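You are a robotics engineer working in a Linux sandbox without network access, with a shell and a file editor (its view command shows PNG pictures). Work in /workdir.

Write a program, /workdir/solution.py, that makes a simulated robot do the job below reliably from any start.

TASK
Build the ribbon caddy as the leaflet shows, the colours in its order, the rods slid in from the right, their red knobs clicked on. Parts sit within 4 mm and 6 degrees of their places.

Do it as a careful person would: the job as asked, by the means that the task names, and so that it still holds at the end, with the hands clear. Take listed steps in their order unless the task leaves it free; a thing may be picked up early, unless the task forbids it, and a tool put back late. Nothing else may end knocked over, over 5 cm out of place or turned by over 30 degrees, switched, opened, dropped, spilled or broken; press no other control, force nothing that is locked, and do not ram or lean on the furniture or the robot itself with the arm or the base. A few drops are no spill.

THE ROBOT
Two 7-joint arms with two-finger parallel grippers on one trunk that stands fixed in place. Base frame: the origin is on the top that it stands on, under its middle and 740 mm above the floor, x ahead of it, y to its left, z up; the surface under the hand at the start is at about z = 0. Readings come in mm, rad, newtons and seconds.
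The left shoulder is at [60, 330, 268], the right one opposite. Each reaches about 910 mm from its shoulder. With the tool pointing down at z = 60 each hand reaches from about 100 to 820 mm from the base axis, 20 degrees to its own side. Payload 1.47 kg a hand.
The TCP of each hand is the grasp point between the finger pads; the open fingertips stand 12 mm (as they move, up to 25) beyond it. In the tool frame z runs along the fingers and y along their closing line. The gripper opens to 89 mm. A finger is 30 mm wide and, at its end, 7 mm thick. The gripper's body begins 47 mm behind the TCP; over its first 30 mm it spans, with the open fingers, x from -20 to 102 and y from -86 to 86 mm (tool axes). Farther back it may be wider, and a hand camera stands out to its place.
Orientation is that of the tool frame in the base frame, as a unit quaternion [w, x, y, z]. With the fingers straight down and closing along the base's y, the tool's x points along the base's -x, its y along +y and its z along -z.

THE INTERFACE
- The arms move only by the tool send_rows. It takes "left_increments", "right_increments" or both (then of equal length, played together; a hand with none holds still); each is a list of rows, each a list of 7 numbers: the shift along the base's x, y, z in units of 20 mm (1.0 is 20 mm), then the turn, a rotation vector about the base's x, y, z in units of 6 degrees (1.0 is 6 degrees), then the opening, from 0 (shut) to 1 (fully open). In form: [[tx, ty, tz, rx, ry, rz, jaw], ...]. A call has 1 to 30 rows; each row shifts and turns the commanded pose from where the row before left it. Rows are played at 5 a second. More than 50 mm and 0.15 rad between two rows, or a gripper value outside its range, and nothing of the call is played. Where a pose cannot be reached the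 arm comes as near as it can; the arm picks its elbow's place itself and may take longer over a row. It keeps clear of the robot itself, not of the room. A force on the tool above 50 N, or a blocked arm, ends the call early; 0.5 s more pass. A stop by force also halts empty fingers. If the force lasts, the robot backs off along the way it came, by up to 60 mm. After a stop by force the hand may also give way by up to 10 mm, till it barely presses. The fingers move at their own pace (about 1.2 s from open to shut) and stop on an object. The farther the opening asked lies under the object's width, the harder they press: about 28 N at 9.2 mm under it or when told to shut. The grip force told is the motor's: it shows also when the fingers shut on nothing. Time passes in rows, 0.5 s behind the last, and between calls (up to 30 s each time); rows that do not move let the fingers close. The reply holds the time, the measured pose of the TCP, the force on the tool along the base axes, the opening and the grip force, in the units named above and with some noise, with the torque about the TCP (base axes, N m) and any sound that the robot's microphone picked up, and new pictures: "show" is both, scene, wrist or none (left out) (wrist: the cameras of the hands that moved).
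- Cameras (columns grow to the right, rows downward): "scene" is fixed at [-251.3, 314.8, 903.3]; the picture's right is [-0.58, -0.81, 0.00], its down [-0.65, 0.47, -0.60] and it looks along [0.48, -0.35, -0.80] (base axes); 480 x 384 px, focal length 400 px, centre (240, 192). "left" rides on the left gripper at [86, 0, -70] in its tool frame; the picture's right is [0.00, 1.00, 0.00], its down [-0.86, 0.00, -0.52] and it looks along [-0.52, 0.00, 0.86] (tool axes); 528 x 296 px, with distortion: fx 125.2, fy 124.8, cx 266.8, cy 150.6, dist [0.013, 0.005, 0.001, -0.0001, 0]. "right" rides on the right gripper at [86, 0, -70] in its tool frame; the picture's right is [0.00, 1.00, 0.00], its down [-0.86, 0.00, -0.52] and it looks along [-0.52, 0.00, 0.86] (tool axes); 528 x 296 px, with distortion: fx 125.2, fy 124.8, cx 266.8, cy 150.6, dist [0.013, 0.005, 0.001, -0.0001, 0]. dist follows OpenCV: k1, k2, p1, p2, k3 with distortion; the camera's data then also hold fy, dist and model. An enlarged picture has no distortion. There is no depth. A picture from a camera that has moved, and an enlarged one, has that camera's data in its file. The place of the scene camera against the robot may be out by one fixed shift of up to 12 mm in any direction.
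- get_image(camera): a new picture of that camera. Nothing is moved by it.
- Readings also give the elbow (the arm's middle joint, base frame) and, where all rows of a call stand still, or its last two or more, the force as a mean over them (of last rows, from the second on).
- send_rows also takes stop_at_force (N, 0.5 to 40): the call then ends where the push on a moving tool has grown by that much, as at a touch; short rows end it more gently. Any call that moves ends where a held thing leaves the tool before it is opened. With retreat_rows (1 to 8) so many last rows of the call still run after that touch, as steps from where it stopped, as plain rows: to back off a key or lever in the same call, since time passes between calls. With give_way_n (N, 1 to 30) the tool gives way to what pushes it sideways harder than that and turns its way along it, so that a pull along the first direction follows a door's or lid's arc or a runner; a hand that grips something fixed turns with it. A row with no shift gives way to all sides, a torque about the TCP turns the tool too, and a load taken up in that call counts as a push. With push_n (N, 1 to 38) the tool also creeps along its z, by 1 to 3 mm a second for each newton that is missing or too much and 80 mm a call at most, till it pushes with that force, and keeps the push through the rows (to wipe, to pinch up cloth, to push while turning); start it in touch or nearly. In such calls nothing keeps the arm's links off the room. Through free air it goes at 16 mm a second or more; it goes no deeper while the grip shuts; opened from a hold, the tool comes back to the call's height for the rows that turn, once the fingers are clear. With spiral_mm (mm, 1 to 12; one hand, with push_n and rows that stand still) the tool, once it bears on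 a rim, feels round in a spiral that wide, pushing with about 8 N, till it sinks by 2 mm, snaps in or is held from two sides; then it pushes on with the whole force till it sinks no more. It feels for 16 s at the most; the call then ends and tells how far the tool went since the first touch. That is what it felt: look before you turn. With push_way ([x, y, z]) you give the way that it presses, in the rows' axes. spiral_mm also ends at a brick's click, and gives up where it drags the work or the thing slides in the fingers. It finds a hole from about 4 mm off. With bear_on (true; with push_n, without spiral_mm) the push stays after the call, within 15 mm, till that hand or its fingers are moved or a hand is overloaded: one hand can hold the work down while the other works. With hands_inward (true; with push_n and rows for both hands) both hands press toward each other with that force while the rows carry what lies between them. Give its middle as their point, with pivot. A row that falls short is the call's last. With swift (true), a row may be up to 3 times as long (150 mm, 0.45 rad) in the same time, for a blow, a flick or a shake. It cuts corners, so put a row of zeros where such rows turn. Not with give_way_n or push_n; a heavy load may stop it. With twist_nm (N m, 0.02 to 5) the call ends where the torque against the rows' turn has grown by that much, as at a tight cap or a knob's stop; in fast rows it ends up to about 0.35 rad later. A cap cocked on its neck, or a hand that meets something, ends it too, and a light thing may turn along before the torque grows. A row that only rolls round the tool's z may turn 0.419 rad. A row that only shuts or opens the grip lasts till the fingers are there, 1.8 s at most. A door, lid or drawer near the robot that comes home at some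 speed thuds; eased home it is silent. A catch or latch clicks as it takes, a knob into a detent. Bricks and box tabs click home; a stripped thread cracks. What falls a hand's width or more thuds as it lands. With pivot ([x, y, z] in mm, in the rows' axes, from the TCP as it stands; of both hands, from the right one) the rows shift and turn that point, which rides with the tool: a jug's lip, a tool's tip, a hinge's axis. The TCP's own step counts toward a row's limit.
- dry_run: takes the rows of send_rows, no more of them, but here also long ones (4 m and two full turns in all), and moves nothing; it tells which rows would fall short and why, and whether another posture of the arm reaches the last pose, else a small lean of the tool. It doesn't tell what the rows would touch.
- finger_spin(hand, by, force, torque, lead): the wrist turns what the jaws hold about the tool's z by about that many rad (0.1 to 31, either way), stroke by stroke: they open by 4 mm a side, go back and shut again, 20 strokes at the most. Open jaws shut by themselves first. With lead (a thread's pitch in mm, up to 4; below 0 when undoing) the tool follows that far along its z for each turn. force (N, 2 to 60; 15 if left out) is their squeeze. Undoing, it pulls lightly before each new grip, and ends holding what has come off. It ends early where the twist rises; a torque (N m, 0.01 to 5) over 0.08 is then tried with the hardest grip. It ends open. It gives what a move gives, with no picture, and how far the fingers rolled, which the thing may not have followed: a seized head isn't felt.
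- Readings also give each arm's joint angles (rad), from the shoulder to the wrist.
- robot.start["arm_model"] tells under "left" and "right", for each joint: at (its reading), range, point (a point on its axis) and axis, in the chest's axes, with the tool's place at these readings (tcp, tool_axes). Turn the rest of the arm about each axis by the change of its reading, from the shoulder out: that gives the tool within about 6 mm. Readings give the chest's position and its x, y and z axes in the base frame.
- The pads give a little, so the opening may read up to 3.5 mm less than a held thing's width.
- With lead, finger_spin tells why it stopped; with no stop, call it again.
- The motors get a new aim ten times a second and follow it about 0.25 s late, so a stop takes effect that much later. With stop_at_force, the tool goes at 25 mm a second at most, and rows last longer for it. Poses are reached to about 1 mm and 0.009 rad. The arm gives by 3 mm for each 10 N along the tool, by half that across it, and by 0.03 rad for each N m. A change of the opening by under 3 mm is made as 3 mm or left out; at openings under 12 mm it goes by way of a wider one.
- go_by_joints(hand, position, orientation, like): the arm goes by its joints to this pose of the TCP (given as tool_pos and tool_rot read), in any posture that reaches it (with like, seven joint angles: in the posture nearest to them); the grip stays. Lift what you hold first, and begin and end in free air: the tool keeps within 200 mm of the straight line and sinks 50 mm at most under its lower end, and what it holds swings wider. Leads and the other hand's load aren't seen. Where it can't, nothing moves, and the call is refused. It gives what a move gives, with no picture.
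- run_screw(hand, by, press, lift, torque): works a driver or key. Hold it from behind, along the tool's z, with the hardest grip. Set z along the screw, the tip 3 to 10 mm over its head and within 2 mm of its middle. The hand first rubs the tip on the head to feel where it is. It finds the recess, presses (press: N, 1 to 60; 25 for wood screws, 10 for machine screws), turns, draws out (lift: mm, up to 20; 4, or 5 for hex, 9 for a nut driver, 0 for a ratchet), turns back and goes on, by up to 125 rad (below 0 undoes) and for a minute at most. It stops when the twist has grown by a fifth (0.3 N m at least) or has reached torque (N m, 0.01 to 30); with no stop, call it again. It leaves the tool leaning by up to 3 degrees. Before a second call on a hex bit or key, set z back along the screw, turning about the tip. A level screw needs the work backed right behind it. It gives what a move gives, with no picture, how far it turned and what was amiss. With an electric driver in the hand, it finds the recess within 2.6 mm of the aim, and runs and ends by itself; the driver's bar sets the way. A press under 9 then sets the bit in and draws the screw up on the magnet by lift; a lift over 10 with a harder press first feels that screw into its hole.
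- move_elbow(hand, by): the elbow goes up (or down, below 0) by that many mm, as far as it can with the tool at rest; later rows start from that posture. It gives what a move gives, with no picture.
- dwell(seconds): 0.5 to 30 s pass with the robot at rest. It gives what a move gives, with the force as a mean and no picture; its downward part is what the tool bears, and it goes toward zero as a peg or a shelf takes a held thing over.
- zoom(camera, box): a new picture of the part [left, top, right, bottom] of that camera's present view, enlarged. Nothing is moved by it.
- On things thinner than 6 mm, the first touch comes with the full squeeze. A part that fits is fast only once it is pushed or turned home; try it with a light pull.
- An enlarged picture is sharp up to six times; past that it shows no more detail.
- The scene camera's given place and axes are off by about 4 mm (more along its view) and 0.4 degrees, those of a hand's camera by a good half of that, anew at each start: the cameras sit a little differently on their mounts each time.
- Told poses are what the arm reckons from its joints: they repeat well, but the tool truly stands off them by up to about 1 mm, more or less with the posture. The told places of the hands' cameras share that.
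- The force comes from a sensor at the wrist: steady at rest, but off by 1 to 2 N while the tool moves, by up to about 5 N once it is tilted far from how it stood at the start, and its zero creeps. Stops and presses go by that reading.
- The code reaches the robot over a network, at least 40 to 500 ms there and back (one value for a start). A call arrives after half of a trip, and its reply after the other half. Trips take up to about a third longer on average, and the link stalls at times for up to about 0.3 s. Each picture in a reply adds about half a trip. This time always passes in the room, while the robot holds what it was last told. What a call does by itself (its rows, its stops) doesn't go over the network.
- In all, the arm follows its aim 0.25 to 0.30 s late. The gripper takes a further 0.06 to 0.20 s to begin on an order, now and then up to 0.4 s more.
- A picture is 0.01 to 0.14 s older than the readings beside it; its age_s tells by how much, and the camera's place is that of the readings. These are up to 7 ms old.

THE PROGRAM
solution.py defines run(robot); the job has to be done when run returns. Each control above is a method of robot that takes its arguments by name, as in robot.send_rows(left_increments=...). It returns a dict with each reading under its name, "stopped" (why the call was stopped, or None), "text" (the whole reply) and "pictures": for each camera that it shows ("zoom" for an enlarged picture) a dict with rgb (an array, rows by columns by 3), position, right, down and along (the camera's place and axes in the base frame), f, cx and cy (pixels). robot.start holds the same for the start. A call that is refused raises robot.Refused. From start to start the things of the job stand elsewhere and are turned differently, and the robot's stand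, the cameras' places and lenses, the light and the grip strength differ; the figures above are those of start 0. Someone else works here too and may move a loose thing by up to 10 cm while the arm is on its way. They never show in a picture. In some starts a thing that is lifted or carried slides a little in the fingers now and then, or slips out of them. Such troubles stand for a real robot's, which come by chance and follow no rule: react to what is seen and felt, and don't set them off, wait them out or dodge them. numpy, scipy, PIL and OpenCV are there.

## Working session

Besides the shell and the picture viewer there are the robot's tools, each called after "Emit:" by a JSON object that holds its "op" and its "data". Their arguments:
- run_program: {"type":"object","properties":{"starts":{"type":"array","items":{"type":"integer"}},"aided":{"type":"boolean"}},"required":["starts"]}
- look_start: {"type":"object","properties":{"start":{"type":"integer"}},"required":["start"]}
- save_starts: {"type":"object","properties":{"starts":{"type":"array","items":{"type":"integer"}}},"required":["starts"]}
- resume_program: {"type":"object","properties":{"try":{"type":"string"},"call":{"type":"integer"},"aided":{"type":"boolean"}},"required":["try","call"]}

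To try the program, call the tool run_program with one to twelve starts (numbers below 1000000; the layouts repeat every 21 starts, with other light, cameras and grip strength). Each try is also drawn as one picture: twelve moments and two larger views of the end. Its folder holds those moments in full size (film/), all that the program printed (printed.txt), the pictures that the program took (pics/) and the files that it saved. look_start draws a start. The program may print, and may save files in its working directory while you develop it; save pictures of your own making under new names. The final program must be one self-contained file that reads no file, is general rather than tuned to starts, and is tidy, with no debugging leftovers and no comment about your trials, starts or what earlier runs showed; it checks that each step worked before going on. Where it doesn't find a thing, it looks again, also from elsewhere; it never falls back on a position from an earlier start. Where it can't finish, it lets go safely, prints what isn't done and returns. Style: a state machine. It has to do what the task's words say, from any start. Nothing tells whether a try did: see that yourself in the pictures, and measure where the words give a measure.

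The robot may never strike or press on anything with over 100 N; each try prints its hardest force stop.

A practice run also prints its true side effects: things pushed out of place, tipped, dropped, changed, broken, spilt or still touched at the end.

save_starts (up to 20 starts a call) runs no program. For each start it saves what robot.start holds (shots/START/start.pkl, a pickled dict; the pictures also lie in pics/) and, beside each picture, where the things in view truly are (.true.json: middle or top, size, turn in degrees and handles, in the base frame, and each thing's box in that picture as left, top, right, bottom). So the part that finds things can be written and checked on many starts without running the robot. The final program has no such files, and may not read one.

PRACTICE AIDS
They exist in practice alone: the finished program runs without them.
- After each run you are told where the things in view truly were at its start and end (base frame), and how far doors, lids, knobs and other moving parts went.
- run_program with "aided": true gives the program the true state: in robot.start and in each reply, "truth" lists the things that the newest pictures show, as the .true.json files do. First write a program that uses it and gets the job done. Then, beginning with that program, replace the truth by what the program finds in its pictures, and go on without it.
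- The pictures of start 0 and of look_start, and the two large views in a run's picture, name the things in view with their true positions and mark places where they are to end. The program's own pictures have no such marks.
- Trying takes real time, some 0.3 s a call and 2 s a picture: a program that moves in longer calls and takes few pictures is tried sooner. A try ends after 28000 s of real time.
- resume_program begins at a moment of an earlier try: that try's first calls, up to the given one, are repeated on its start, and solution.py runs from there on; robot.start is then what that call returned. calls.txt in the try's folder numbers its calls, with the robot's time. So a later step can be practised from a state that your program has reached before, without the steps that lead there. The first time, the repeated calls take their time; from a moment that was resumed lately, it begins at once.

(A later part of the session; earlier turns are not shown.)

```bash
cd /workdir && wc -l src/* && cat src/80_job.py
```

```text
   100 src/10_geom.py
   152 src/20_kin.py
   160 src/30_shapes.py
   288 src/40_view.py
   131 src/45_find.py
   233 src/50_arm.py
   147 src/55_room.py
   166 src/60_parts.py
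   259 src/65_eyes.py
   231 src/70_plan.py
   393 src/80_job.py
  2260 total
# ---------------------------------------------------------------------------
# The job, as a state machine
# ---------------------------------------------------------------------------

class State(enum.Enum):
    """Each state is carried out by the method of Job with its name, which gives the next state."""

    SURVEY = enum.auto()
    CALIBRATE = enum.auto()
    FIND_PARTS = enum.auto()
    CHOOSE = enum.auto()
    CHOOSE_SITE = enum.auto()
    APPROACH = enum.auto()
    GRASP = enum.auto()
    CARRY = enum.auto()
    SET_DOWN = enum.auto()
    ALIGN = enum.auto()
    LOWER = enum.auto()
    SLIDE_ROD = enum.auto()
    PUSH_ROD = enum.auto()
    FIT_KNOB = enum.auto()
    CLICK_KNOB = enum.auto()
    VERIFY = enum.auto()
    INSPECT = enum.auto()
    RECOVER = enum.auto()
    FINISH = enum.auto()
    DONE = enum.auto()


class Job:
    PATIENCE, PATIENCE_IN_ALL = 8, 40  # setbacks over one part, and over the whole job
    TOLERANCE = 3.5, 5.5  # mm, degrees

    def __init__(self, robot):
        self.room = Room(robot)
        self.eyes, self.planner = Eyes(self.room), Planner(self.room)
        self.base = Part(BASES, "oak")
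        self.seats = leaflet_seats(self.base)
        self.parts = [Part(seat.kind, seat.colour) for seat in self.seats]
        self.room.things += [self.base, *self.parts, *(part.holder for part in self.parts)]
        self.is_calibrated = self.knows_table = self.base_is_set = False
        self.plan = self.setback = None
        self.setbacks = self.setbacks_in_all = 0

    def step(self, state):
        try:
            return getattr(self, state.name.lower())()
        except Setback as setback:
            print(f"{state.name}: {setback}")
            self.setback = setback
            self.knows_table &= not isinstance(setback, Lost)
            return State.RECOVER

    def open_seats(self):
        return [seat for seat in self.seats if all(part.seat is not seat for part in self.parts)]

    def candidates(self, seat):
        """The loose parts that suit the seat, nearest first."""
        parts = [part for part in self.parts if (part.kind, part.colour) == (seat.kind, seat.colour) and not part.seat]
        return sorted(parts, key=lambda part: (not seat.has_entered(part), distance(part.pose, seat.pose)))

    def is_threaded(self, part):
        """Whether the part is a rod in the caddy or is held by one, so that it cannot be lifted out."""
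        if part.seat and part.kind in (PANELS, REELS):
            return any(rod.kind is RODS and self.is_threaded(rod) and part.gap(moved_balls(rod.pose, ROD.balls)) < 0
                       for rod in self.parts)
        return part.pose is not None and any(seat.kind is part.kind and seat.has_entered(part) for seat in self.seats)

    def is_weary(self, beyond=0):
        return self.setbacks > self.PATIENCE + beyond or self.setbacks_in_all > self.PATIENCE_IN_ALL + beyond

    # -- Taking stock ---------------------------------------------------------

    def survey(self):
        """Picture the table and find the base on it."""
        eyes, base = self.eyes, self.base
        eyes.survey()
        if not self.room.furniture:
            eyes.find_furniture()
        chart = eyes.chart(eyes.views)
        if base not in self.room.loads() and not eyes.is_still_there(base, chart):
            if not eyes.find(base, chart, base.pose):
                raise Lost(base, "was not found")
            base.pose = max((base.pose @ half for half in HALF_TURNS), key=lambda pose: pose[0, 1])
            self.base_is_set = any(part.seat for part in self.parts)
        return State.FIND_PARTS if self.is_calibrated else State.CALIBRATE

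    def calibrate(self):
        self.eyes.calibrate(self.base)
        self.is_calibrated = True
        return State.FIND_PARTS

    def find_parts(self):
        """Find each part that is not, or no longer, where it was believed to be."""
        chart = self.eyes.chart(self.eyes.views)
        free = [part for part in self.parts if part not in self.room.loads() and not self.is_threaded(part)]
        missing = {part: part.pose for part in free if not self.eyes.is_still_there(part, chart)}
        for part in missing:
            part.pose = None
        for part in sorted(missing, key=lambda part: (part.colour == "black", part.kind is KNOBS)):
            self.eyes.find(part, chart, missing[part])
        for part in missing:
            if part.pose is None:
                raise Lost(part, "was not found")
        self.knows_table = True
        return State.CHOOSE

    # -- Deciding -------------------------------------------------------------

    def choose(self):
        """Plan the next step of the leaflet."""
        planner, seats = self.planner, self.open_seats()
        self.plan = None
        for arm in self.room.arms:
            if arm.load:
                grip_anew = (self.setbacks % (2 if arm.load.kind is KNOBS else 3) == 0 or self.is_weary()
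                             or arm.load not in self.candidates(seats[0]))
                self.plan = (not grip_anew and planner.onward(arm, seats[0])) or planner.put_down(arm)
                if not self.plan:
                    raise Setback(f"there is no place to put the {arm.load.name}")
                return State.CARRY
        if not seats:
            return State.INSPECT
        if self.is_weary():
            return State.FINISH
        if not self.base_is_set:
            return State.CHOOSE_SITE
        seat, parts = seats[0], self.candidates(seats[0])
        if seat.has_entered(parts[0]):
            return State.PUSH_ROD if seat.kind is RODS else State.CLICK_KNOB
        self.plan = planner.first_move(parts, seat)
        if not self.plan:
            raise Lost(seat, "cannot be gripped as it lies")
        return State.APPROACH

    def choose_site(self):
        """Plan to stand the base with its label towards the robot, unless it stands well as it is."""
        planner, base, options = self.planner, self.base, []
        self.eyes.read_label(base)
        for site in planner.sites(base):
            plan = None if site.pose is base.pose else planner.plan(base, site)
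            if plan or site.pose is base.pose:
                options.append((self.rehearse(site), plan))
                if not options[-1][0]:
                    break
        if not options:
            raise Lost(base, "cannot be turned to face the robot")
        self.plan = min(options, key=lambda option: option[0])[1]
        self.base_is_set = not self.plan
        return State.APPROACH if self.plan else State.CHOOSE

    def rehearse(self, site):
        """How many steps would be left undone with the base at this site, as tried in thought."""
        present, self.base.pose = self.base.pose, site.pose
        for seat in self.seats:
            plan = self.planner.first_move(self.candidates(seat), seat)
            if not plan:
                break
            plan.part.seat = seat
        undone, self.base.pose = len(self.open_seats()), present
        for part in self.parts:
            part.seat = None
        return undone

    # -- Fetching a part ------------------------------------------------------

    def approach(self):
        """Go over the part and see that it is still there."""
        plan, arm, part = self.plan, self.plan.arm, self.plan.part
        self.room.travel(arm, plan.pick_postures[0], plan.pick_postures)
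        arm.set_opening(plan.grip.opening)
        self.eyes.confirm(part, arm, 7)
        arm.move(between(plan.hover(), plan.grasp(), 0.5))
        self.eyes.confirm(part, arm, 3)
        return State.GRASP

    def grasp(self):
        plan, arm, part = self.plan, self.plan.arm, self.plan.part
        hover = plan.hover()
        if arm.feel(plan.grasp(), 8, 25) > 2.5:
            raise Lost(part, "could not be reached by the fingers")
        self.eyes.confirm(part, arm, 2)
        arm.set_opening(0)
        if abs(arm.width - plan.grip.width + 1) > 3:
            raise Lost(part, "was not gripped")
        part.in_hand, part.grip, arm.load = inverse(arm.pose) @ part.pose @ plan.first_turn, plan.grip, part
        arm.move(part.kind.lift @ arm.pose, 40)
        arm.move(hover)
        return State.CARRY

    def carry(self):
        plan = self.plan
        self.room.travel(plan.arm, plan.put_postures[0], plan.put_postures)
        return State.SET_DOWN if isinstance(plan.goal, Spot) else State.ALIGN

    def set_down(self):
        """Put the load on the table."""
        plan, arm, part = self.plan, self.plan.arm, self.plan.part
        arm.move(plan.tool(45))
        if arm.feel(plan.tool(-12), 11 if part is self.base else 5, 15) > 12 + 20:
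            raise Lost(part, "met something above the table")
        arm.let_go(plan.goal.pose)
        self.eyes.confirm(part, arm, 7)
        self.base_is_set = True
        return State.CHOOSE

    # -- Putting it in --------------------------------------------------------

    def align(self):
        """Bring the load before its seat, and measure where the two truly are."""
        plan, arm, part, base, eyes = self.plan, self.plan.arm, self.plan.part, self.base, self.eyes
        entry = plan.tool(plan.goal.run + 8 * (part.kind in (PANELS, REELS)))
        watcher = arm if part.kind is REELS else eyes.watch(plan, entry)
        eyes.confirm(base, watcher, 7)
        if arm.feel(entry, 6, 25) > 3:
            raise Lost(part, "met something on the way to its seat")
        views = eyes.pictures(arm, part, base, part.kind in (REELS, KNOBS))
        if watcher is not arm:
            views += eyes.pictures(watcher, part, base, part.kind in (RODS, KNOBS))
        if part.kind is RODS:  # the hand that holds a rod does not see its tip
            views += eyes.pictures(eyes.watch(plan, entry, views[-1:]), part, base, True)
        believed = part.pose
        eyes.follow_slide(arm, views)
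        if not eyes.measure(part, base, slide_doubt(part, 4.0), views):
            raise Setback(f"the {part.name} is not seen clearly before its seat")
        part.in_hand = inverse(arm.pose) @ part.pose
        if distance(believed, part.pose) > 4.5 or angle_between(believed, part.pose) > 4:
            raise Setback(f"the {part.name} has slid in the fingers")
        return {RODS: State.SLIDE_ROD, KNOBS: State.FIT_KNOB}.get(part.kind, State.LOWER)

    def lower(self):
        """Lower a panel, reel or bar into its seat."""
        plan, arm, part, seat = self.plan, self.plan.arm, self.plan.part, self.plan.goal
        arm.settle(plan.tool(min(seat.run - 8, 21)))
        if not self.sinks_home():
            arm.search(seat.way)
            if not self.sinks_home():
                raise Setback(f"the {part.name} stopped {seat.shortfall(part):.0f} mm short")
        arm.let_go(seat.pose)
        return State.VERIFY

    def sinks_home(self):
        """Press the load in gently, and again after each touch as long as it gets on; tells whether it got home."""
        arm, seat, before = self.plan.arm, self.plan.goal, np.inf
        while 2.5 < seat.shortfall(arm.load) < before - 1:
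            before = seat.shortfall(arm.load)
            arm.feel(shift((before + 4) * seat.way) @ arm.pose, 5, 12)
        return seat.shortfall(arm.load) <= 2.5

    def slide_rod(self):
        """Lead a rod in until the caddy bears it."""
        plan, arm, rod, seat = self.plan, self.plan.arm, self.plan.part, self.plan.goal
        arm.settle(plan.dipped(252))
        arm.thread([plan.dipped(back) for back in np.linspace(252, 85, 8)], 4)
        short = seat.shortfall(rod)
        if short > 125:
            arm.thread([plan.dipped(back) for back in np.linspace(short, seat.run, 6)], 15)
            raise Setback(f"the rod stopped {short:.0f} mm short")
        arm.let_go(shift(-short * seat.way) @ seat.pose)
        return State.PUSH_ROD

    def push_rod(self):
        """Push the rod home with the shut fingers: loose, it finds its own way through the last holes."""
        seat = self.open_seats()[0]
        rod = self.candidates(seat)[0]
        self.plan = push = next((push for arm in self.room.arms[::-1] for push in self.planner.pushes(rod, seat, arm)), None)
        arm = self.get_behind(push)
        arm.thread([between(arm.pose, push.home, share) for share in np.linspace(0, 1, 4)], 4)
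        short = (place(push.home) - place(arm.pose)) @ seat.way
        rod.pose = shift(-short * seat.way) @ seat.pose
        arm.withdraw(-seat.way)
        if short > 3:
            raise Setback(f"the rod stopped {short:.0f} mm short")
        return State.VERIFY

    def fit_knob(self):
        """Stick a knob on the tip of its rod, with the other hand behind the rod's head."""
        plan, arm, knob, seat = self.plan, self.plan.arm, self.plan.part, self.plan.goal
        backing = self.planner.backing(self.rod_of(seat), plan, plan.put_postures[1:])
        backer = self.get_behind(backing)
        backer.feel(shift(-1.5 * seat.way) @ backing.home, 4, 12)
        high = shift(0, 0, 0.4)  # the rod can give upwards, but not downwards
        arm.settle(high @ plan.tool(20))
        arm.feel(high @ plan.tool(0), 10, 10)
        short = seat.shortfall(knob)
        arm.ease(-seat.way)
        backer.withdraw(seat.way)
        if short > 8:
            arm.move(plan.tool(seat.run), 30)
            raise Setback("the knob missed the rod")
        arm.let_go(shift(-short * seat.way) @ seat.pose)
        return State.CLICK_KNOB

    def click_knob(self):
        """Press knob and rod together between the shut fingers of both hands, which push harder than a grip holds."""
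        planner, seat = self.planner, self.open_seats()[0]
        knob, backing = self.candidates(seat)[0], None
        for self.plan in planner.pushes(knob, seat, self.room.left):
            backing = planner.backing(self.rod_of(seat), self.plan, self.plan.postures)
            if backing:
                break
        if not backing:
            raise Setback("the hands cannot get at both ends of the rod")
        self.room.travel(self.plan.arm, self.plan.postures[0])
        backer, arm = self.get_behind(backing), self.get_behind(self.plan)
        backer.feel(shift(-1.5 * seat.way) @ backing.home, 4, 12)
        arm.clicked = False
        arm.press_against_other(seat.way, 32)
        arm.withdraw(-seat.way)
        backer.withdraw(seat.way)
        if not arm.clicked:
            raise Setback("the knob did not click")
        knob.pose = seat.pose
        return State.VERIFY

    def rod_of(self, knob_seat):
        return next(part for part in self.parts if part.kind is RODS and part.seat.point[1] == knob_seat.point[1])

    def get_behind(self, push):
        """Bring the shut fingers to where the push begins; gives their arm."""
        if not push:
            raise Setback("no hand can get behind the rod")
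        self.room.travel(push.arm, push.postures[0], push.postures)
        push.arm.set_opening(0)
        if push.arm.feel(push.behind, 5, 25) > 2.5:
            raise Setback(f"the fingers did not get behind the {push.part.name}")
        return push.arm

    # -- Checking -------------------------------------------------------------

    def sits_well(self, part, seat, views):
        part.pose = seat.pose
        seen = self.eyes.measure(part, self.base, level_doubt(part, 2.0, 1.5, 2.0), views)
        return seen and all(np.less(seat.misfit(part), self.TOLERANCE))

    def verify(self):
        """See that the part sits in its seat; if a first look leaves a doubt, from two more sides."""
        arm, part, seat = self.plan.arm, self.plan.part, self.plan.goal
        views = [arm.look(self.base.corners(), 1.05)]
        views.append(arm.look(part.corners(), 1.2, views[0].offset))
        if not self.sits_well(part, seat, views):
            views = self.eyes.close_views(apply(seat.pose, part.shape.middle), 180)
            if not self.sits_well(part, seat, views):
                raise Lost(part, "does not sit in its seat")
        part.seat, self.setbacks = seat, 0
        return State.CHOOSE

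    def inspect(self):
        """Look the finished caddy over from both its ends."""
        self.plan, views = None, []
        for end in (0, 180):
            azimuths = [(heading(self.base.pose[:3, 0]) + end + off, abs(off)) for off in (0, 25, -25, 50, -50)]
            arm = self.eyes.go_and_see(self.base.corners(), around(azimuths, ((150, 250), (110, 290))))
            views.append(arm.look(np.vstack([part.corners() for part in (self.base, *self.parts)]), 1.05))
        for part in self.parts:
            seat = part.seat
            if not self.sits_well(part, seat, views):
                print(f"The {seat.name} no longer seems to sit well.")
            part.seat = seat
        return State.FINISH

    # -- Setbacks, and the end ------------------------------------------------

    def recover(self):
        """Get the hands clear, then look again or plan anew."""
        self.setbacks, self.setbacks_in_all = self.setbacks + 1, self.setbacks_in_all + 1
        if self.is_weary(beyond=3):
            return State.FINISH
        if self.plan:
            self.planner.failed[self.plan.choice()] += self.setback.blame
        for arm in self.room.arms:
            arm.get_clear()
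        return State.CHOOSE if self.knows_table or self.is_weary() else State.SURVEY

    def finish(self):
        """Leave the hands empty and clear of the work, and tell what is not done."""
        for arm in self.room.arms:
            try:
                if arm.load:
                    arm.feel(shift(0, 0, -arm.load.lowest() - 10) @ arm.pose, 10, 25)
                    arm.let_go(arm.load.pose)
                self.room.travel(arm, arm.parked)
            except Setback as setback:
                print(f"FINISH: {setback}")
        missing = ", ".join(seat.name for seat in self.open_seats())
        print(f"Not done: {missing}." if missing else "The ribbon caddy is built.")
        return State.DONE


def run(robot):
    job, state = Job(robot), State.SURVEY
    while state is not State.DONE:
        state = job.step(state)
```

```bash
cd /workdir && cat src/65_eyes.py src/60_parts.py
```

```text
# ---------------------------------------------------------------------------
# Looking: the survey of the table, the search for parts and close measurements
# ---------------------------------------------------------------------------

def around(azimuths, ranges):
    """Places for a camera relative to what it looks at, each with a cost: azimuths come with theirs."""
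    return [(cost + (out + up) / 10, apply(turn(Z, azimuth), (out, 0, up)))
            for azimuth, cost in azimuths for out, up in ranges]


def nearby(pose, step):
    """The pose, and those a step away from it on all sides."""
    return [shift(x, y) @ pose for x in (0, step, -step) for y in (0, step, -step)]


class Eyes:
    """Takes the hands' cameras to where they see best, and tells from their pictures where the parts are."""

    SURE, LIKELY, DOUBTFUL = 0.6, 0.4, 0.15
    STATIONS = ((230, 570), (400, 440), (290, 310), (190, 170), (400, 130), (240, 20))

    def __init__(self, room):
        self.room, self.views, self.surveys = room, [], 0
        self.low, self.high = np.array([-70.0, -860]), np.array([760.0, 860])
        upright = turn(Y, -90)
        self.screens = [Thing("post", POST, pose=upright)]
        self.screens += [Thing("column", COLUMN, pose=shift(*arm.kinematics.shoulder[:2]) @ upright)
                         for arm in room.arms]

    def in_sight(self):
        """What may hide a part."""
        return self.screens + [thing for thing in self.room.known() if thing.colour]

    def chart(self, views, point=None, size=0.0):
        if point is None:
            return Chart(views, self.low, self.high, self.screens)
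        return Chart(views, np.maximum(point[:2] - size, self.low), np.minimum(point[:2] + size, self.high),
                     self.screens)

    def go_and_see(self, points, places, watcher=None, then=()):
        """Take a free hand to the cheapest of the places from which it sees the points; gives that arm.

        A watcher keeps clear of the postures in then, which the other arm is about to take.
        """
        room, point, options = self.room, np.mean(points, axis=0), []
        for arm in [watcher] if watcher else [arm for arm in room.arms if not arm.load]:
            blinds = self.screens + [arm.other.gripper()]
            for cost, offset in places:
                if any(blind.hit(point + offset, np.array(points)).min() < 0.85 for blind in blinds):
                    continue
                for yaw in range(0, 360, 30):
                    tool = tool_down(*(point + offset), heading(offset) + yaw) @ shift(-place(arm.told_mount))
                    middle, *ends = arm.pixels([point, *points], tool) / arm.picture_size - 0.5
                    to_fingers = unit(-offset) @ unit(place(tool) - point - offset)
                    if np.abs(middle).max() < 0.36 and middle[1] < 0.05 and np.abs(ends).max() < 0.44:
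                        options.append((cost + 150 * max(to_fingers - 0.6, 0) + 100 * max(-0.2 - middle[1], 0)
                                        + (distance(tool, arm.pose) + angle_between(tool, arm.pose)) / 40, arm, tool))
        for _, arm, tool in sorted(options, key=lambda option: option[0]):
            joints = next(arm.kinematics.postures(tool), None) if room.gap(moved_balls(
                tool, hand_balls(arm.width))) > room.TRAVEL_GAP else None
            others = [arm.other.joints, *then] if watcher else [arm.other.parked]
            if joints is None or min(room.own_slack(arm, joints, arm.width),
                                     *(room.mutual_slack(arm, joints, other) for other in others)) < 5:
                continue
            if not watcher or room.route(arm, joints):
                room.travel(arm, joints)
                arm.rest()
                return arm
        raise Setback("no hand can get to a place to look from")

    def survey(self):
        """Picture the whole table from above, each hand its own side, and each time from other places."""
        room, self.views = self.room, []
        aside = apply(turn(Z, 110 * self.surveys), (35 * (self.surveys > 0), 0, 0))[:2]
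        self.surveys += 1
        for arm in room.arms:
            out = arm.outward
            for x, y in [(360, 690), *np.add(self.STATIONS, aside)]:
                postures = room.reach(arm, [tool_down(x, out * (y - 86), 370, out * 90)], arm.width)
                if postures and (not arm.load or room.route(arm, postures[0])):
                    room.travel(arm, postures[0])
                    arm.rest()
                    self.views.append(arm.look([(x, out * (y + 125), 0), (x, out * (y - 350), 0)], 1.0))
                    self.views[-1].grippers += [Thing("load", load.shape, pose=load.pose) for load in room.loads()]
            inner = [table_tint(view.rgb)[:2] for view in self.views
                     if view.arm is arm and abs(view.camera[1, 3]) < 450]
            arm.table_tint = np.median(inner, axis=0) if inner else arm.table_tint

    def find_furniture(self):
        """Find the table's ends and the leaflet, to keep both the search and the hands off them."""
        chart = self.chart(self.views)
        table = chart.layer("table", 0) > 0.4
        xs, ys = chart.grid[table.mean(1) > 0.15, 0, 0], chart.grid[0, table.mean(0) > 0.25, 1]
        if not len(xs) or not len(ys):
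            raise Setback("the table was not recognised")
        self.low, self.high = np.array([xs.min(), ys.min()]), np.array([xs.max() - 100, ys.max()])
        self.room.furniture = [Thing("beyond the table", BEYOND_TABLE, pose=shift(0, y))
                               for y in (ys.min() - 470, ys.max() + 430)]
        self.room.furniture.append(Thing("wall", WALL, pose=shift(xs.max() - 10, 0)))
        paper = (chart.layer("cream", 8) > 0.4) & (chart.grid[..., 0] > 420)
        paper &= (chart.grid[..., 1] > ys.min() + 100) & (chart.grid[..., 1] < ys.max() - 100)
        labels, count = ndimage.label(ndimage.binary_closing(ndimage.binary_opening(paper, iterations=2), iterations=4))
        if count:
            cells = chart.grid[labels == 1 + np.bincount(labels.ravel())[1:].argmax()]
            front = cells[cells[:, 0] < cells[:, 0].min() + 50]
            pose = shift(front[:, 0].min(), (front[:, 1].min() + front[:, 1].max()) / 2)
            self.screens.append(Thing("leaflet", LEAFLET, pose=pose))
            self.room.furniture.append(self.screens[-1])

    def calibrate(self, base):
        """Learn how the cameras sit on their mounts, by turning each above the base."""
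        room, views = self.room, []
        for arm in room.arms[::-1]:
            azimuth = heading(base.middle() - arm.kinematics.shoulder)
            for yaw in (135, 45, -45, -135):
                postures = room.reach(arm, [tool_down(*base.middle()[:2], 230, azimuth + arm.outward * yaw)], arm.width)
                if postures:
                    room.travel(arm, postures[0])
                    arm.rest()
                    views.append(arm.look(base.corners(), 1.08))
        mounts = [arm.mount for arm in room.arms]
        if fit({base: level_doubt(base, across=0)}, views, self.in_sight(), 8, mounts)[base] < 0.8:
            for mount in mounts:
                mount.pose = np.eye(4)
            raise Lost(base, "was not where it had been seen")

    def read_label(self, base):
        """Make the base's front the long side that bears the red label."""
        for half in sorted(HALF_TURNS, key=lambda half: (base.pose @ half)[0, 1]):
            pose = base.pose @ half
            front = heading(-pose[:3, 1])
            azimuths = [(front + off, abs(off)) for off in range(-60, 61, 20)]
            places = around(azimuths, ((150, 200), (90, 200), (200, 260)))
            try:
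                arm = self.go_and_see(apply(pose, [(0, -95, 14)]), places)
            except Setback:
                continue
            label = apply(pose, block(np.linspace(-20, 20, 15), (-95,), np.linspace(10.5, 17.5, 5)))
            view = arm.look(label, 2.0)
            if view.likeness(sample(view.smooth, view.project(label)[0][None]), "label").mean() > 0.3:
                base.pose = pose
                return
        raise Lost(base, "shows no label")

    def close_views(self, point, size, earlier=()):
        """The earlier views and two more, each from another side, of what lies within this size of a point."""
        views = list(earlier)
        for _ in range(2):
            taken = [heading(place(view.camera) - point) for view in views]
            azimuths = [(azimuth, -min((abs(wrap(azimuth - side)) / 3 for side in taken), default=0))
                        for azimuth in range(0, 360, 30)]
            arm = self.go_and_see([point], around(azimuths, ((130, 220), (60, 300), (200, 300))))
            views.append(arm.look([point + apply(turn(Z, angle), size * X) for angle in range(0, 360, 30)], 1.0))
        return views

    def watch(self, plan, tool, unlike=()):
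        """Take the free hand to where it sees from the side what the plan's hand will lead in at this pose.

        It looks from another direction than the views in unlike did. Gives its arm.
        """
        leading = apply(tool @ plan.part.in_hand, plan.part.kind.leading)
        azimuths = [(heading(tool[:3, 1]) + off, abs(abs(wrap(off, 180)) - 20)) for off in range(0, 360, 20)]
        taken = [unit(place(view.camera) - leading.mean(0)) for view in unlike]
        places = [(cost + sum(250 * max(unit(offset) @ way - 0.4, 0) for way in taken), offset)
                  for cost, offset in around(azimuths, ((170, 140), (150, 190), (230, 180), (300, 240)))]
        return self.go_and_see(leading, places, plan.arm.other, plan.put_postures)

    @staticmethod
    def pictures(arm, part, base, with_detail):
        """A picture of part and base together, and if asked a closer one of where the part will go in first."""
        whole = arm.look(np.vstack([part.corners(), base.corners()]), 1.05)
        if not with_detail:
            return [whole]
        detail = apply(part.pose, part.kind.leading) + block((-30, 30), (-30, 30), (-30, 30))
        return [whole, arm.look(detail, 1.0, whole.offset)]

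    def is_still_there(self, part, chart):
        """Whether the survey shows the part where it is believed to be."""
        if part.seat:
            surface = [view.surface(part, self.in_sight()) for view in chart.nearest_views(part.middle())]
            return sum(map(len, surface)) < 30 or np.concatenate(surface).mean() > self.DOUBTFUL
        enough = self.LIKELY if part.kind is BASES else self.SURE
        return part.pose is not None and chart.merit(part, self.in_sight(), 5) >= enough

    def places_in_holders(self, stance):
        """Poses in this stance in the known holders of its sort, and in those that may adjoin them in a row."""
        return [(holder.pose @ shift(2 * step * holder.shape.high * X), stance)
                for holder in self.room.known() if holder.shape is stance.holder for step in (-1, 0, 1)]

    def leads(self, part, chart, last_pose):
        """Where the part may be, best first: each a merit, a pose and a stance. Only as laid out is it ever sure."""
        stances, others = part.kind.stances, self.in_sight()
        hints = self.places_in_holders(stances[0])
        if not part.grip:
            yield from (lead for lead in chart.find(part, stances[:1], 2, others, hints) if lead[0] > self.DOUBTFUL)
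        leads = chart.find(part, stances, 2, others, hints)
        leads += [] if last_pose is None else [(self.LIKELY, last_pose, stances[-1])]
        for merit, pose, stance in sorted(leads, key=lambda lead: -lead[0]):
            if merit > self.DOUBTFUL:
                yield self.DOUBTFUL, pose, stance

    def look_closely(self, part, pose, stance):
        """Follow a lead: gives the merit, the pose and the stance, if any, that close views bear out best."""
        point, size, views = np.r_[apply(pose, part.shape.middle)[:2], 30], part.shape.radius + 80, []
        hints = [(guess, stance) for guess in nearby(pose, 12) if abs(pose[2, 3] - stance.pose[2, 3]) < 3]
        for _ in range(2):
            views = self.close_views(point, size, views)
            chart = self.chart(views, point, size)
            level = max(chart.find(part, part.kind.stances, 1, self.in_sight(), hints), default=(0, None, None))
            if level[0] > 0.75:
                return level
        merit, pose = chart.find_askew(part, point, self.in_sight())
        return (merit - 0.1, pose, None) if merit - 0.1 > level[0] else level

    def find(self, part, chart, last_pose=None):
        """Find the part in the survey, looking more closely at doubtful places; tells whether it was found."""
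        for merit, pose, stance in self.leads(part, chart, last_pose):
            if merit < self.SURE:
                merit, pose, stance = self.look_closely(part, pose, stance)
            if merit >= self.LIKELY:
                part.pose = pose
                if stance and stance.holder and not part.grip:
                    part.holder.pose = pose
                return True
        return False

    def confirm(self, part, arm, reach):
        """Fit a part that should rest in this hand's view, within twice the reach of where it is believed to be.

        Where little of its outline shows, its colour has to do.
        """
        view = arm.look(part.corners(), 1.25)
        others = self.in_sight() + [thing for thing in self.room.known() if thing.shape is TRAY]
        share, filled = 1.0, fill(part, [view], others)
        if len(view.outline(part, others)[0]) > 20:
            guesses = nearby(part.pose, 2 * reach)
            share, filled = best_fit(part, level_doubt(part, reach), guesses, [view], others, reach)
        if share < (0.55 if part.is_long() else 0.4) or filled < 0.3:
            raise Lost(part, "is not where it had been seen")

    def follow_slide(self, arm, views):
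        """Fit the arm's load roughly; it may have slid or turned between the pads."""
        part = arm.load
        guesses = [arm.pose @ shift(along, 0, down) @ turn(Y, angle) @ part.in_hand
                   for angle in ((0, 9, -9) if part.is_long() else (0,))
                   for along in (0, 9, -9) for down in (0, 9, 18, -9)]
        best_fit(part, slide_doubt(part, 6.0), guesses, views, self.in_sight(), 7)

    def measure(self, part, base, doubt, views):
        """Fit the part and the base in the same pictures, so that the errors of the arms drop out.

        Tells whether the part was seen.
        """
        offsets = list(dict.fromkeys(view.offset for view in views))[1:]
        base.pose = flat_pose(*place(base.pose)[:2], heading(base.pose[:3, 0]))
        shares = fit({base: level_doubt(base, 2.0, 0.7, 0.15), part: doubt}, views, self.in_sight(), 5.0, offsets)
        return min(shares.values()) > 0.55 and fill(part, views, self.in_sight()) > 0.25


# ---------------------------------------------------------------------------
# The parts, how they are gripped and where the leaflet puts them
# ---------------------------------------------------------------------------

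class Grip:
    """A way to hold a part: the tool's pose in the part's frame, and the openings that go with it."""

    def __init__(self, point, yaw, lean, depth, width, room, penalty=0.0):
        """The fingertips go depth beyond the point; before and after, the fingers stand room wider than the part."""
        self.pose = tool_down(*point, yaw) @ turn(Y, lean) @ shift(0, 0, depth - fingertip(width - 2))
        self.width, self.opening, self.penalty = width, width + room, penalty


def corner_depth(reach, lean):
    """How deep a leaning finger goes if its lower corner is to get this far down."""
    return (reach - 15 * abs(np.sin(np.radians(lean)))) / np.cos(np.radians(lean))


def end_grip(way, lean, flip, below, penalty):
    """A grip on a round end that is led along x, either way: the fingers stay behind x = 0 and go below the axis."""
    sine, cosine = np.sin(np.radians(lean)), np.cos(np.radians(lean))
    point = (-way * (2.5 + 15 * cosine), 0, 15 * sine - below)
    return Grip(point, 180 * flip, lean * way * (-1 if flip else 1), 0, 24, 14, penalty)


class Stance:
    """A way in which a part rests, the height at which it is then best told from above, and what it lies in."""

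    def __init__(self, pose, height, holder=None):
        self.pose, self.height, self.holder = pose, height, holder

    def centred(self, shape):
        """The pose that has the shape in this stance with its middle above the origin."""
        return shift(-apply(self.pose, shape.middle) * (1, 1, 0)) @ self.pose


class Kind:
    """What the parts of one sort have in common."""

    def __init__(self, name, shape, grips, turns, stances, way=-Z, run=0.0, leading=None, edge_colour=None):
        """The turns leave a part looking the same. It is laid out in the first of the stances, and may come to the
        others by a fall. It goes into its seat along way, over the length of run, with the leading points first."""
        self.name, self.shape, self.grips, self.turns, self.stances = name, shape, grips, turns, stances
        self.way, self.run, self.leading, self.edge_colour = way, run, leading or [shape.middle], edge_colour
        self.lift = shift(0, 0, 20 if stances[0].holder else 4)


LEANS = (0, 15, -15, 30, -30, 45, -45)
HALF_TURNS = [np.eye(4), turn(Z, 180)]
ROLLS = [turn(X, angle) for angle in range(0, 360, 15)]

BASES = Kind(
    "base", BASE,
    grips=[Grip((0, row, 34), yaw, 0, 8.5, 53, 9) for row in (-ROW, ROW) for yaw in (0, 180)],
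    turns=[np.eye(4)], stances=[Stance(np.eye(4), 22)])
PANELS = Kind(
    "end panel", PANEL,
    grips=[Grip((0, 0, 52), 90, lean, corner_depth(18, lean), 12, 16) for lean in LEANS],
    turns=HALF_TURNS, run=24,
    stances=[Stance(shift(0, 0, 6), 68, PANEL_RACK), Stance(np.eye(4), 62), Stance(shift(0, 0, 6) @ turn(Y, 90), 11)])
REELS = Kind(
    "reel", REEL,
    grips=[Grip((0, 0, 0), 0, lean, corner_depth(13, lean), 54, 10) for lean in LEANS]
    + [Grip((side * out, 0, 0), 0, -side * lean, corner_depth(13, lean), 54, 10, 30)
       for side in (1, -1) for lean, out in ((30, 11), (45, 6))]
    + [Grip((0, 0, 0), 90, 0, depth, 22, 8, 30 - 2 * depth) for depth in (0, -10)],
    turns=[half @ roll for half in HALF_TURNS for roll in ROLLS], run=30,
    stances=[Stance(shift(0, 0, 31), 46, TRAY), Stance(shift(0, 0, 27), 42), Stance(shift(0, 0, 11) @ turn(Y, 90), 21)])
RODS = Kind(
    "rod", ROD,
    grips=[end_grip(-1, lean, flip, below, 13 - below) for lean in (0, 15) for flip in (0, 1) for below in (13, 9)],
    turns=ROLLS, way=-X, run=262, leading=[(-235, 0, 0)], edge_colour="shaded beech",
    stances=[Stance(shift(0, 0, 17), 17, ROD_RACK), Stance(shift(0, 0, 12) @ turn(Y, -1.7), 8.5)])
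KNOBS = Kind(
    "knob", KNOB,
    grips=[end_grip(1, lean, flip, below, penalty) for flip in (0, 1)
           for lean, below, penalty in ((30, 19, 0), (45, 21, 0), (60, 22, 0), (90, 15, 0), (0, 9, 20), (-30, 4, 40))]
    + [Grip((-11, 0, 0), yaw, lean, corner_depth(9, lean), 22, 10, 50) for yaw in (90, -90) for lean in (0, 30, -30)],
    turns=ROLLS, way=X, run=36, edge_colour="rosy",
    stances=[Stance(turn(Y, 90), 13), Stance(shift(0, 0, 12), 14), Stance(shift(0, 0, 22) @ turn(Y, -90), 19)])
BARS = Kind(
    "slotted bar", BAR,
    grips=[Grip((x, 0, 24), 0, lean, corner_depth(depth + abs(lean) / 8, lean), 10, room, penalty)
           for x in (-19, 19) for lean in LEANS for depth, room, penalty in ((15, 14, 0), (10, 14, 5), (10, 5, 60))],
    turns=HALF_TURNS, run=45, leading=[(-128, 0, 12), (128, 0, 12)], edge_colour="glossy walnut",
    stances=[Stance(np.eye(4), 20), Stance(shift(0, 0, 5) @ turn(X, 90), 9),
             Stance(shift(0, 0, 24) @ turn(X, 180), 14)])


class Part(Thing):
    """A part of the caddy. Its pose is None while it is not known, and follows the base while it has a seat."""

    def __init__(self, kind, colour, pose=None):
        super().__init__(f"{colour} {kind.name}" if kind is REELS else kind.name, kind.shape, colour, pose)
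        self.kind, self.edge_colour = kind, kind.edge_colour or colour
        self.in_hand = self.grip = None
        self.holder = Thing("holder", kind.stances[0].holder)

    @property
    def pose(self):
        return self.seat.pose if self.seat else self.loose_pose

    @pose.setter
    def pose(self, pose):
        self.seat, self.loose_pose = None, pose

    @property
    def carrier(self):
        return self.seat.base if self.seat and self.kind is PANELS else None

    def is_long(self):
        """A picture tells well how a long part is turned, but less well whether it has moved along its length."""
        return self.shape.radius > 50


class Spot:
    """A place to put a part down on the table."""

    def __init__(self, pose):
        self.pose, self.way, self.run = pose, -Z, 15.0


class Seat:
    """A place in the caddy for a part of this kind and colour."""

    def __init__(self, name, kind, colour, base, point):
        self.name, self.kind, self.colour, self.base, self.point = name, kind, colour, base, point
        self.run = kind.run

    @property
    def pose(self):
        return self.base.pose @ shift(self.point)

    @property
    def way(self):
        return self.base.pose[:3, :3] @ self.kind.way

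    def shortfall(self, part):
        """How far the part has yet to go along the way in."""
        return float((place(self.pose) - place(part.pose)) @ self.way)

    def misfit(self, part, back=0.0):
        """By how many mm and degrees the part is off its place, or off the place that far back on the way in."""
        pose = shift(-back * self.way) @ self.pose
        axes = 1 if len(self.kind.turns) > 2 else 3
        cosine = np.abs(np.diag(pose[:3, :3].T @ part.pose[:3, :3]))[:axes].min()
        return np.linalg.norm(part.middle() - apply(pose, part.shape.middle)), np.degrees(np.arccos(min(cosine, 1)))

    def has_entered(self, part):
        """Whether a rod or knob is so far in that it only needs pushing."""
        back = self.shortfall(part)
        return self.kind in (RODS, KNOBS) and -6 < back < self.run / 2 and self.misfit(part, back)[0] < 6


def leaflet_seats(base):
    """The seats in the order of the leaflet's steps, seen from the side of the base with the red label."""
    rows = (("back", 1, ("blue", "purple", "pink", "white", "black")),
            ("front", -1, ("red", "orange", "yellow", "green", "teal")))
    seats = [Seat(f"{end} panel", PANELS, "cream", base, (x, 0, 12)) for end, x in (("left", -109), ("right", 109))]
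    seats += [Seat(f"{colour} reel", REELS, colour, base, (38 * k - 76, side * ROW, 51))
              for _, side, colours in rows for k, colour in enumerate(colours)]
    seats += [Seat(f"{row} rod", RODS, "beech", base, (115, side * ROW, 52.5)) for row, side, _ in rows]
    seats += [Seat(f"{row} knob", KNOBS, "red", base, (-115, side * ROW, 52.5)) for row, side, _ in rows]
    return seats + [Seat(f"{row} bar", BARS, "walnut", base, (0, side * 80, 28)) for row, side, _ in rows]
```

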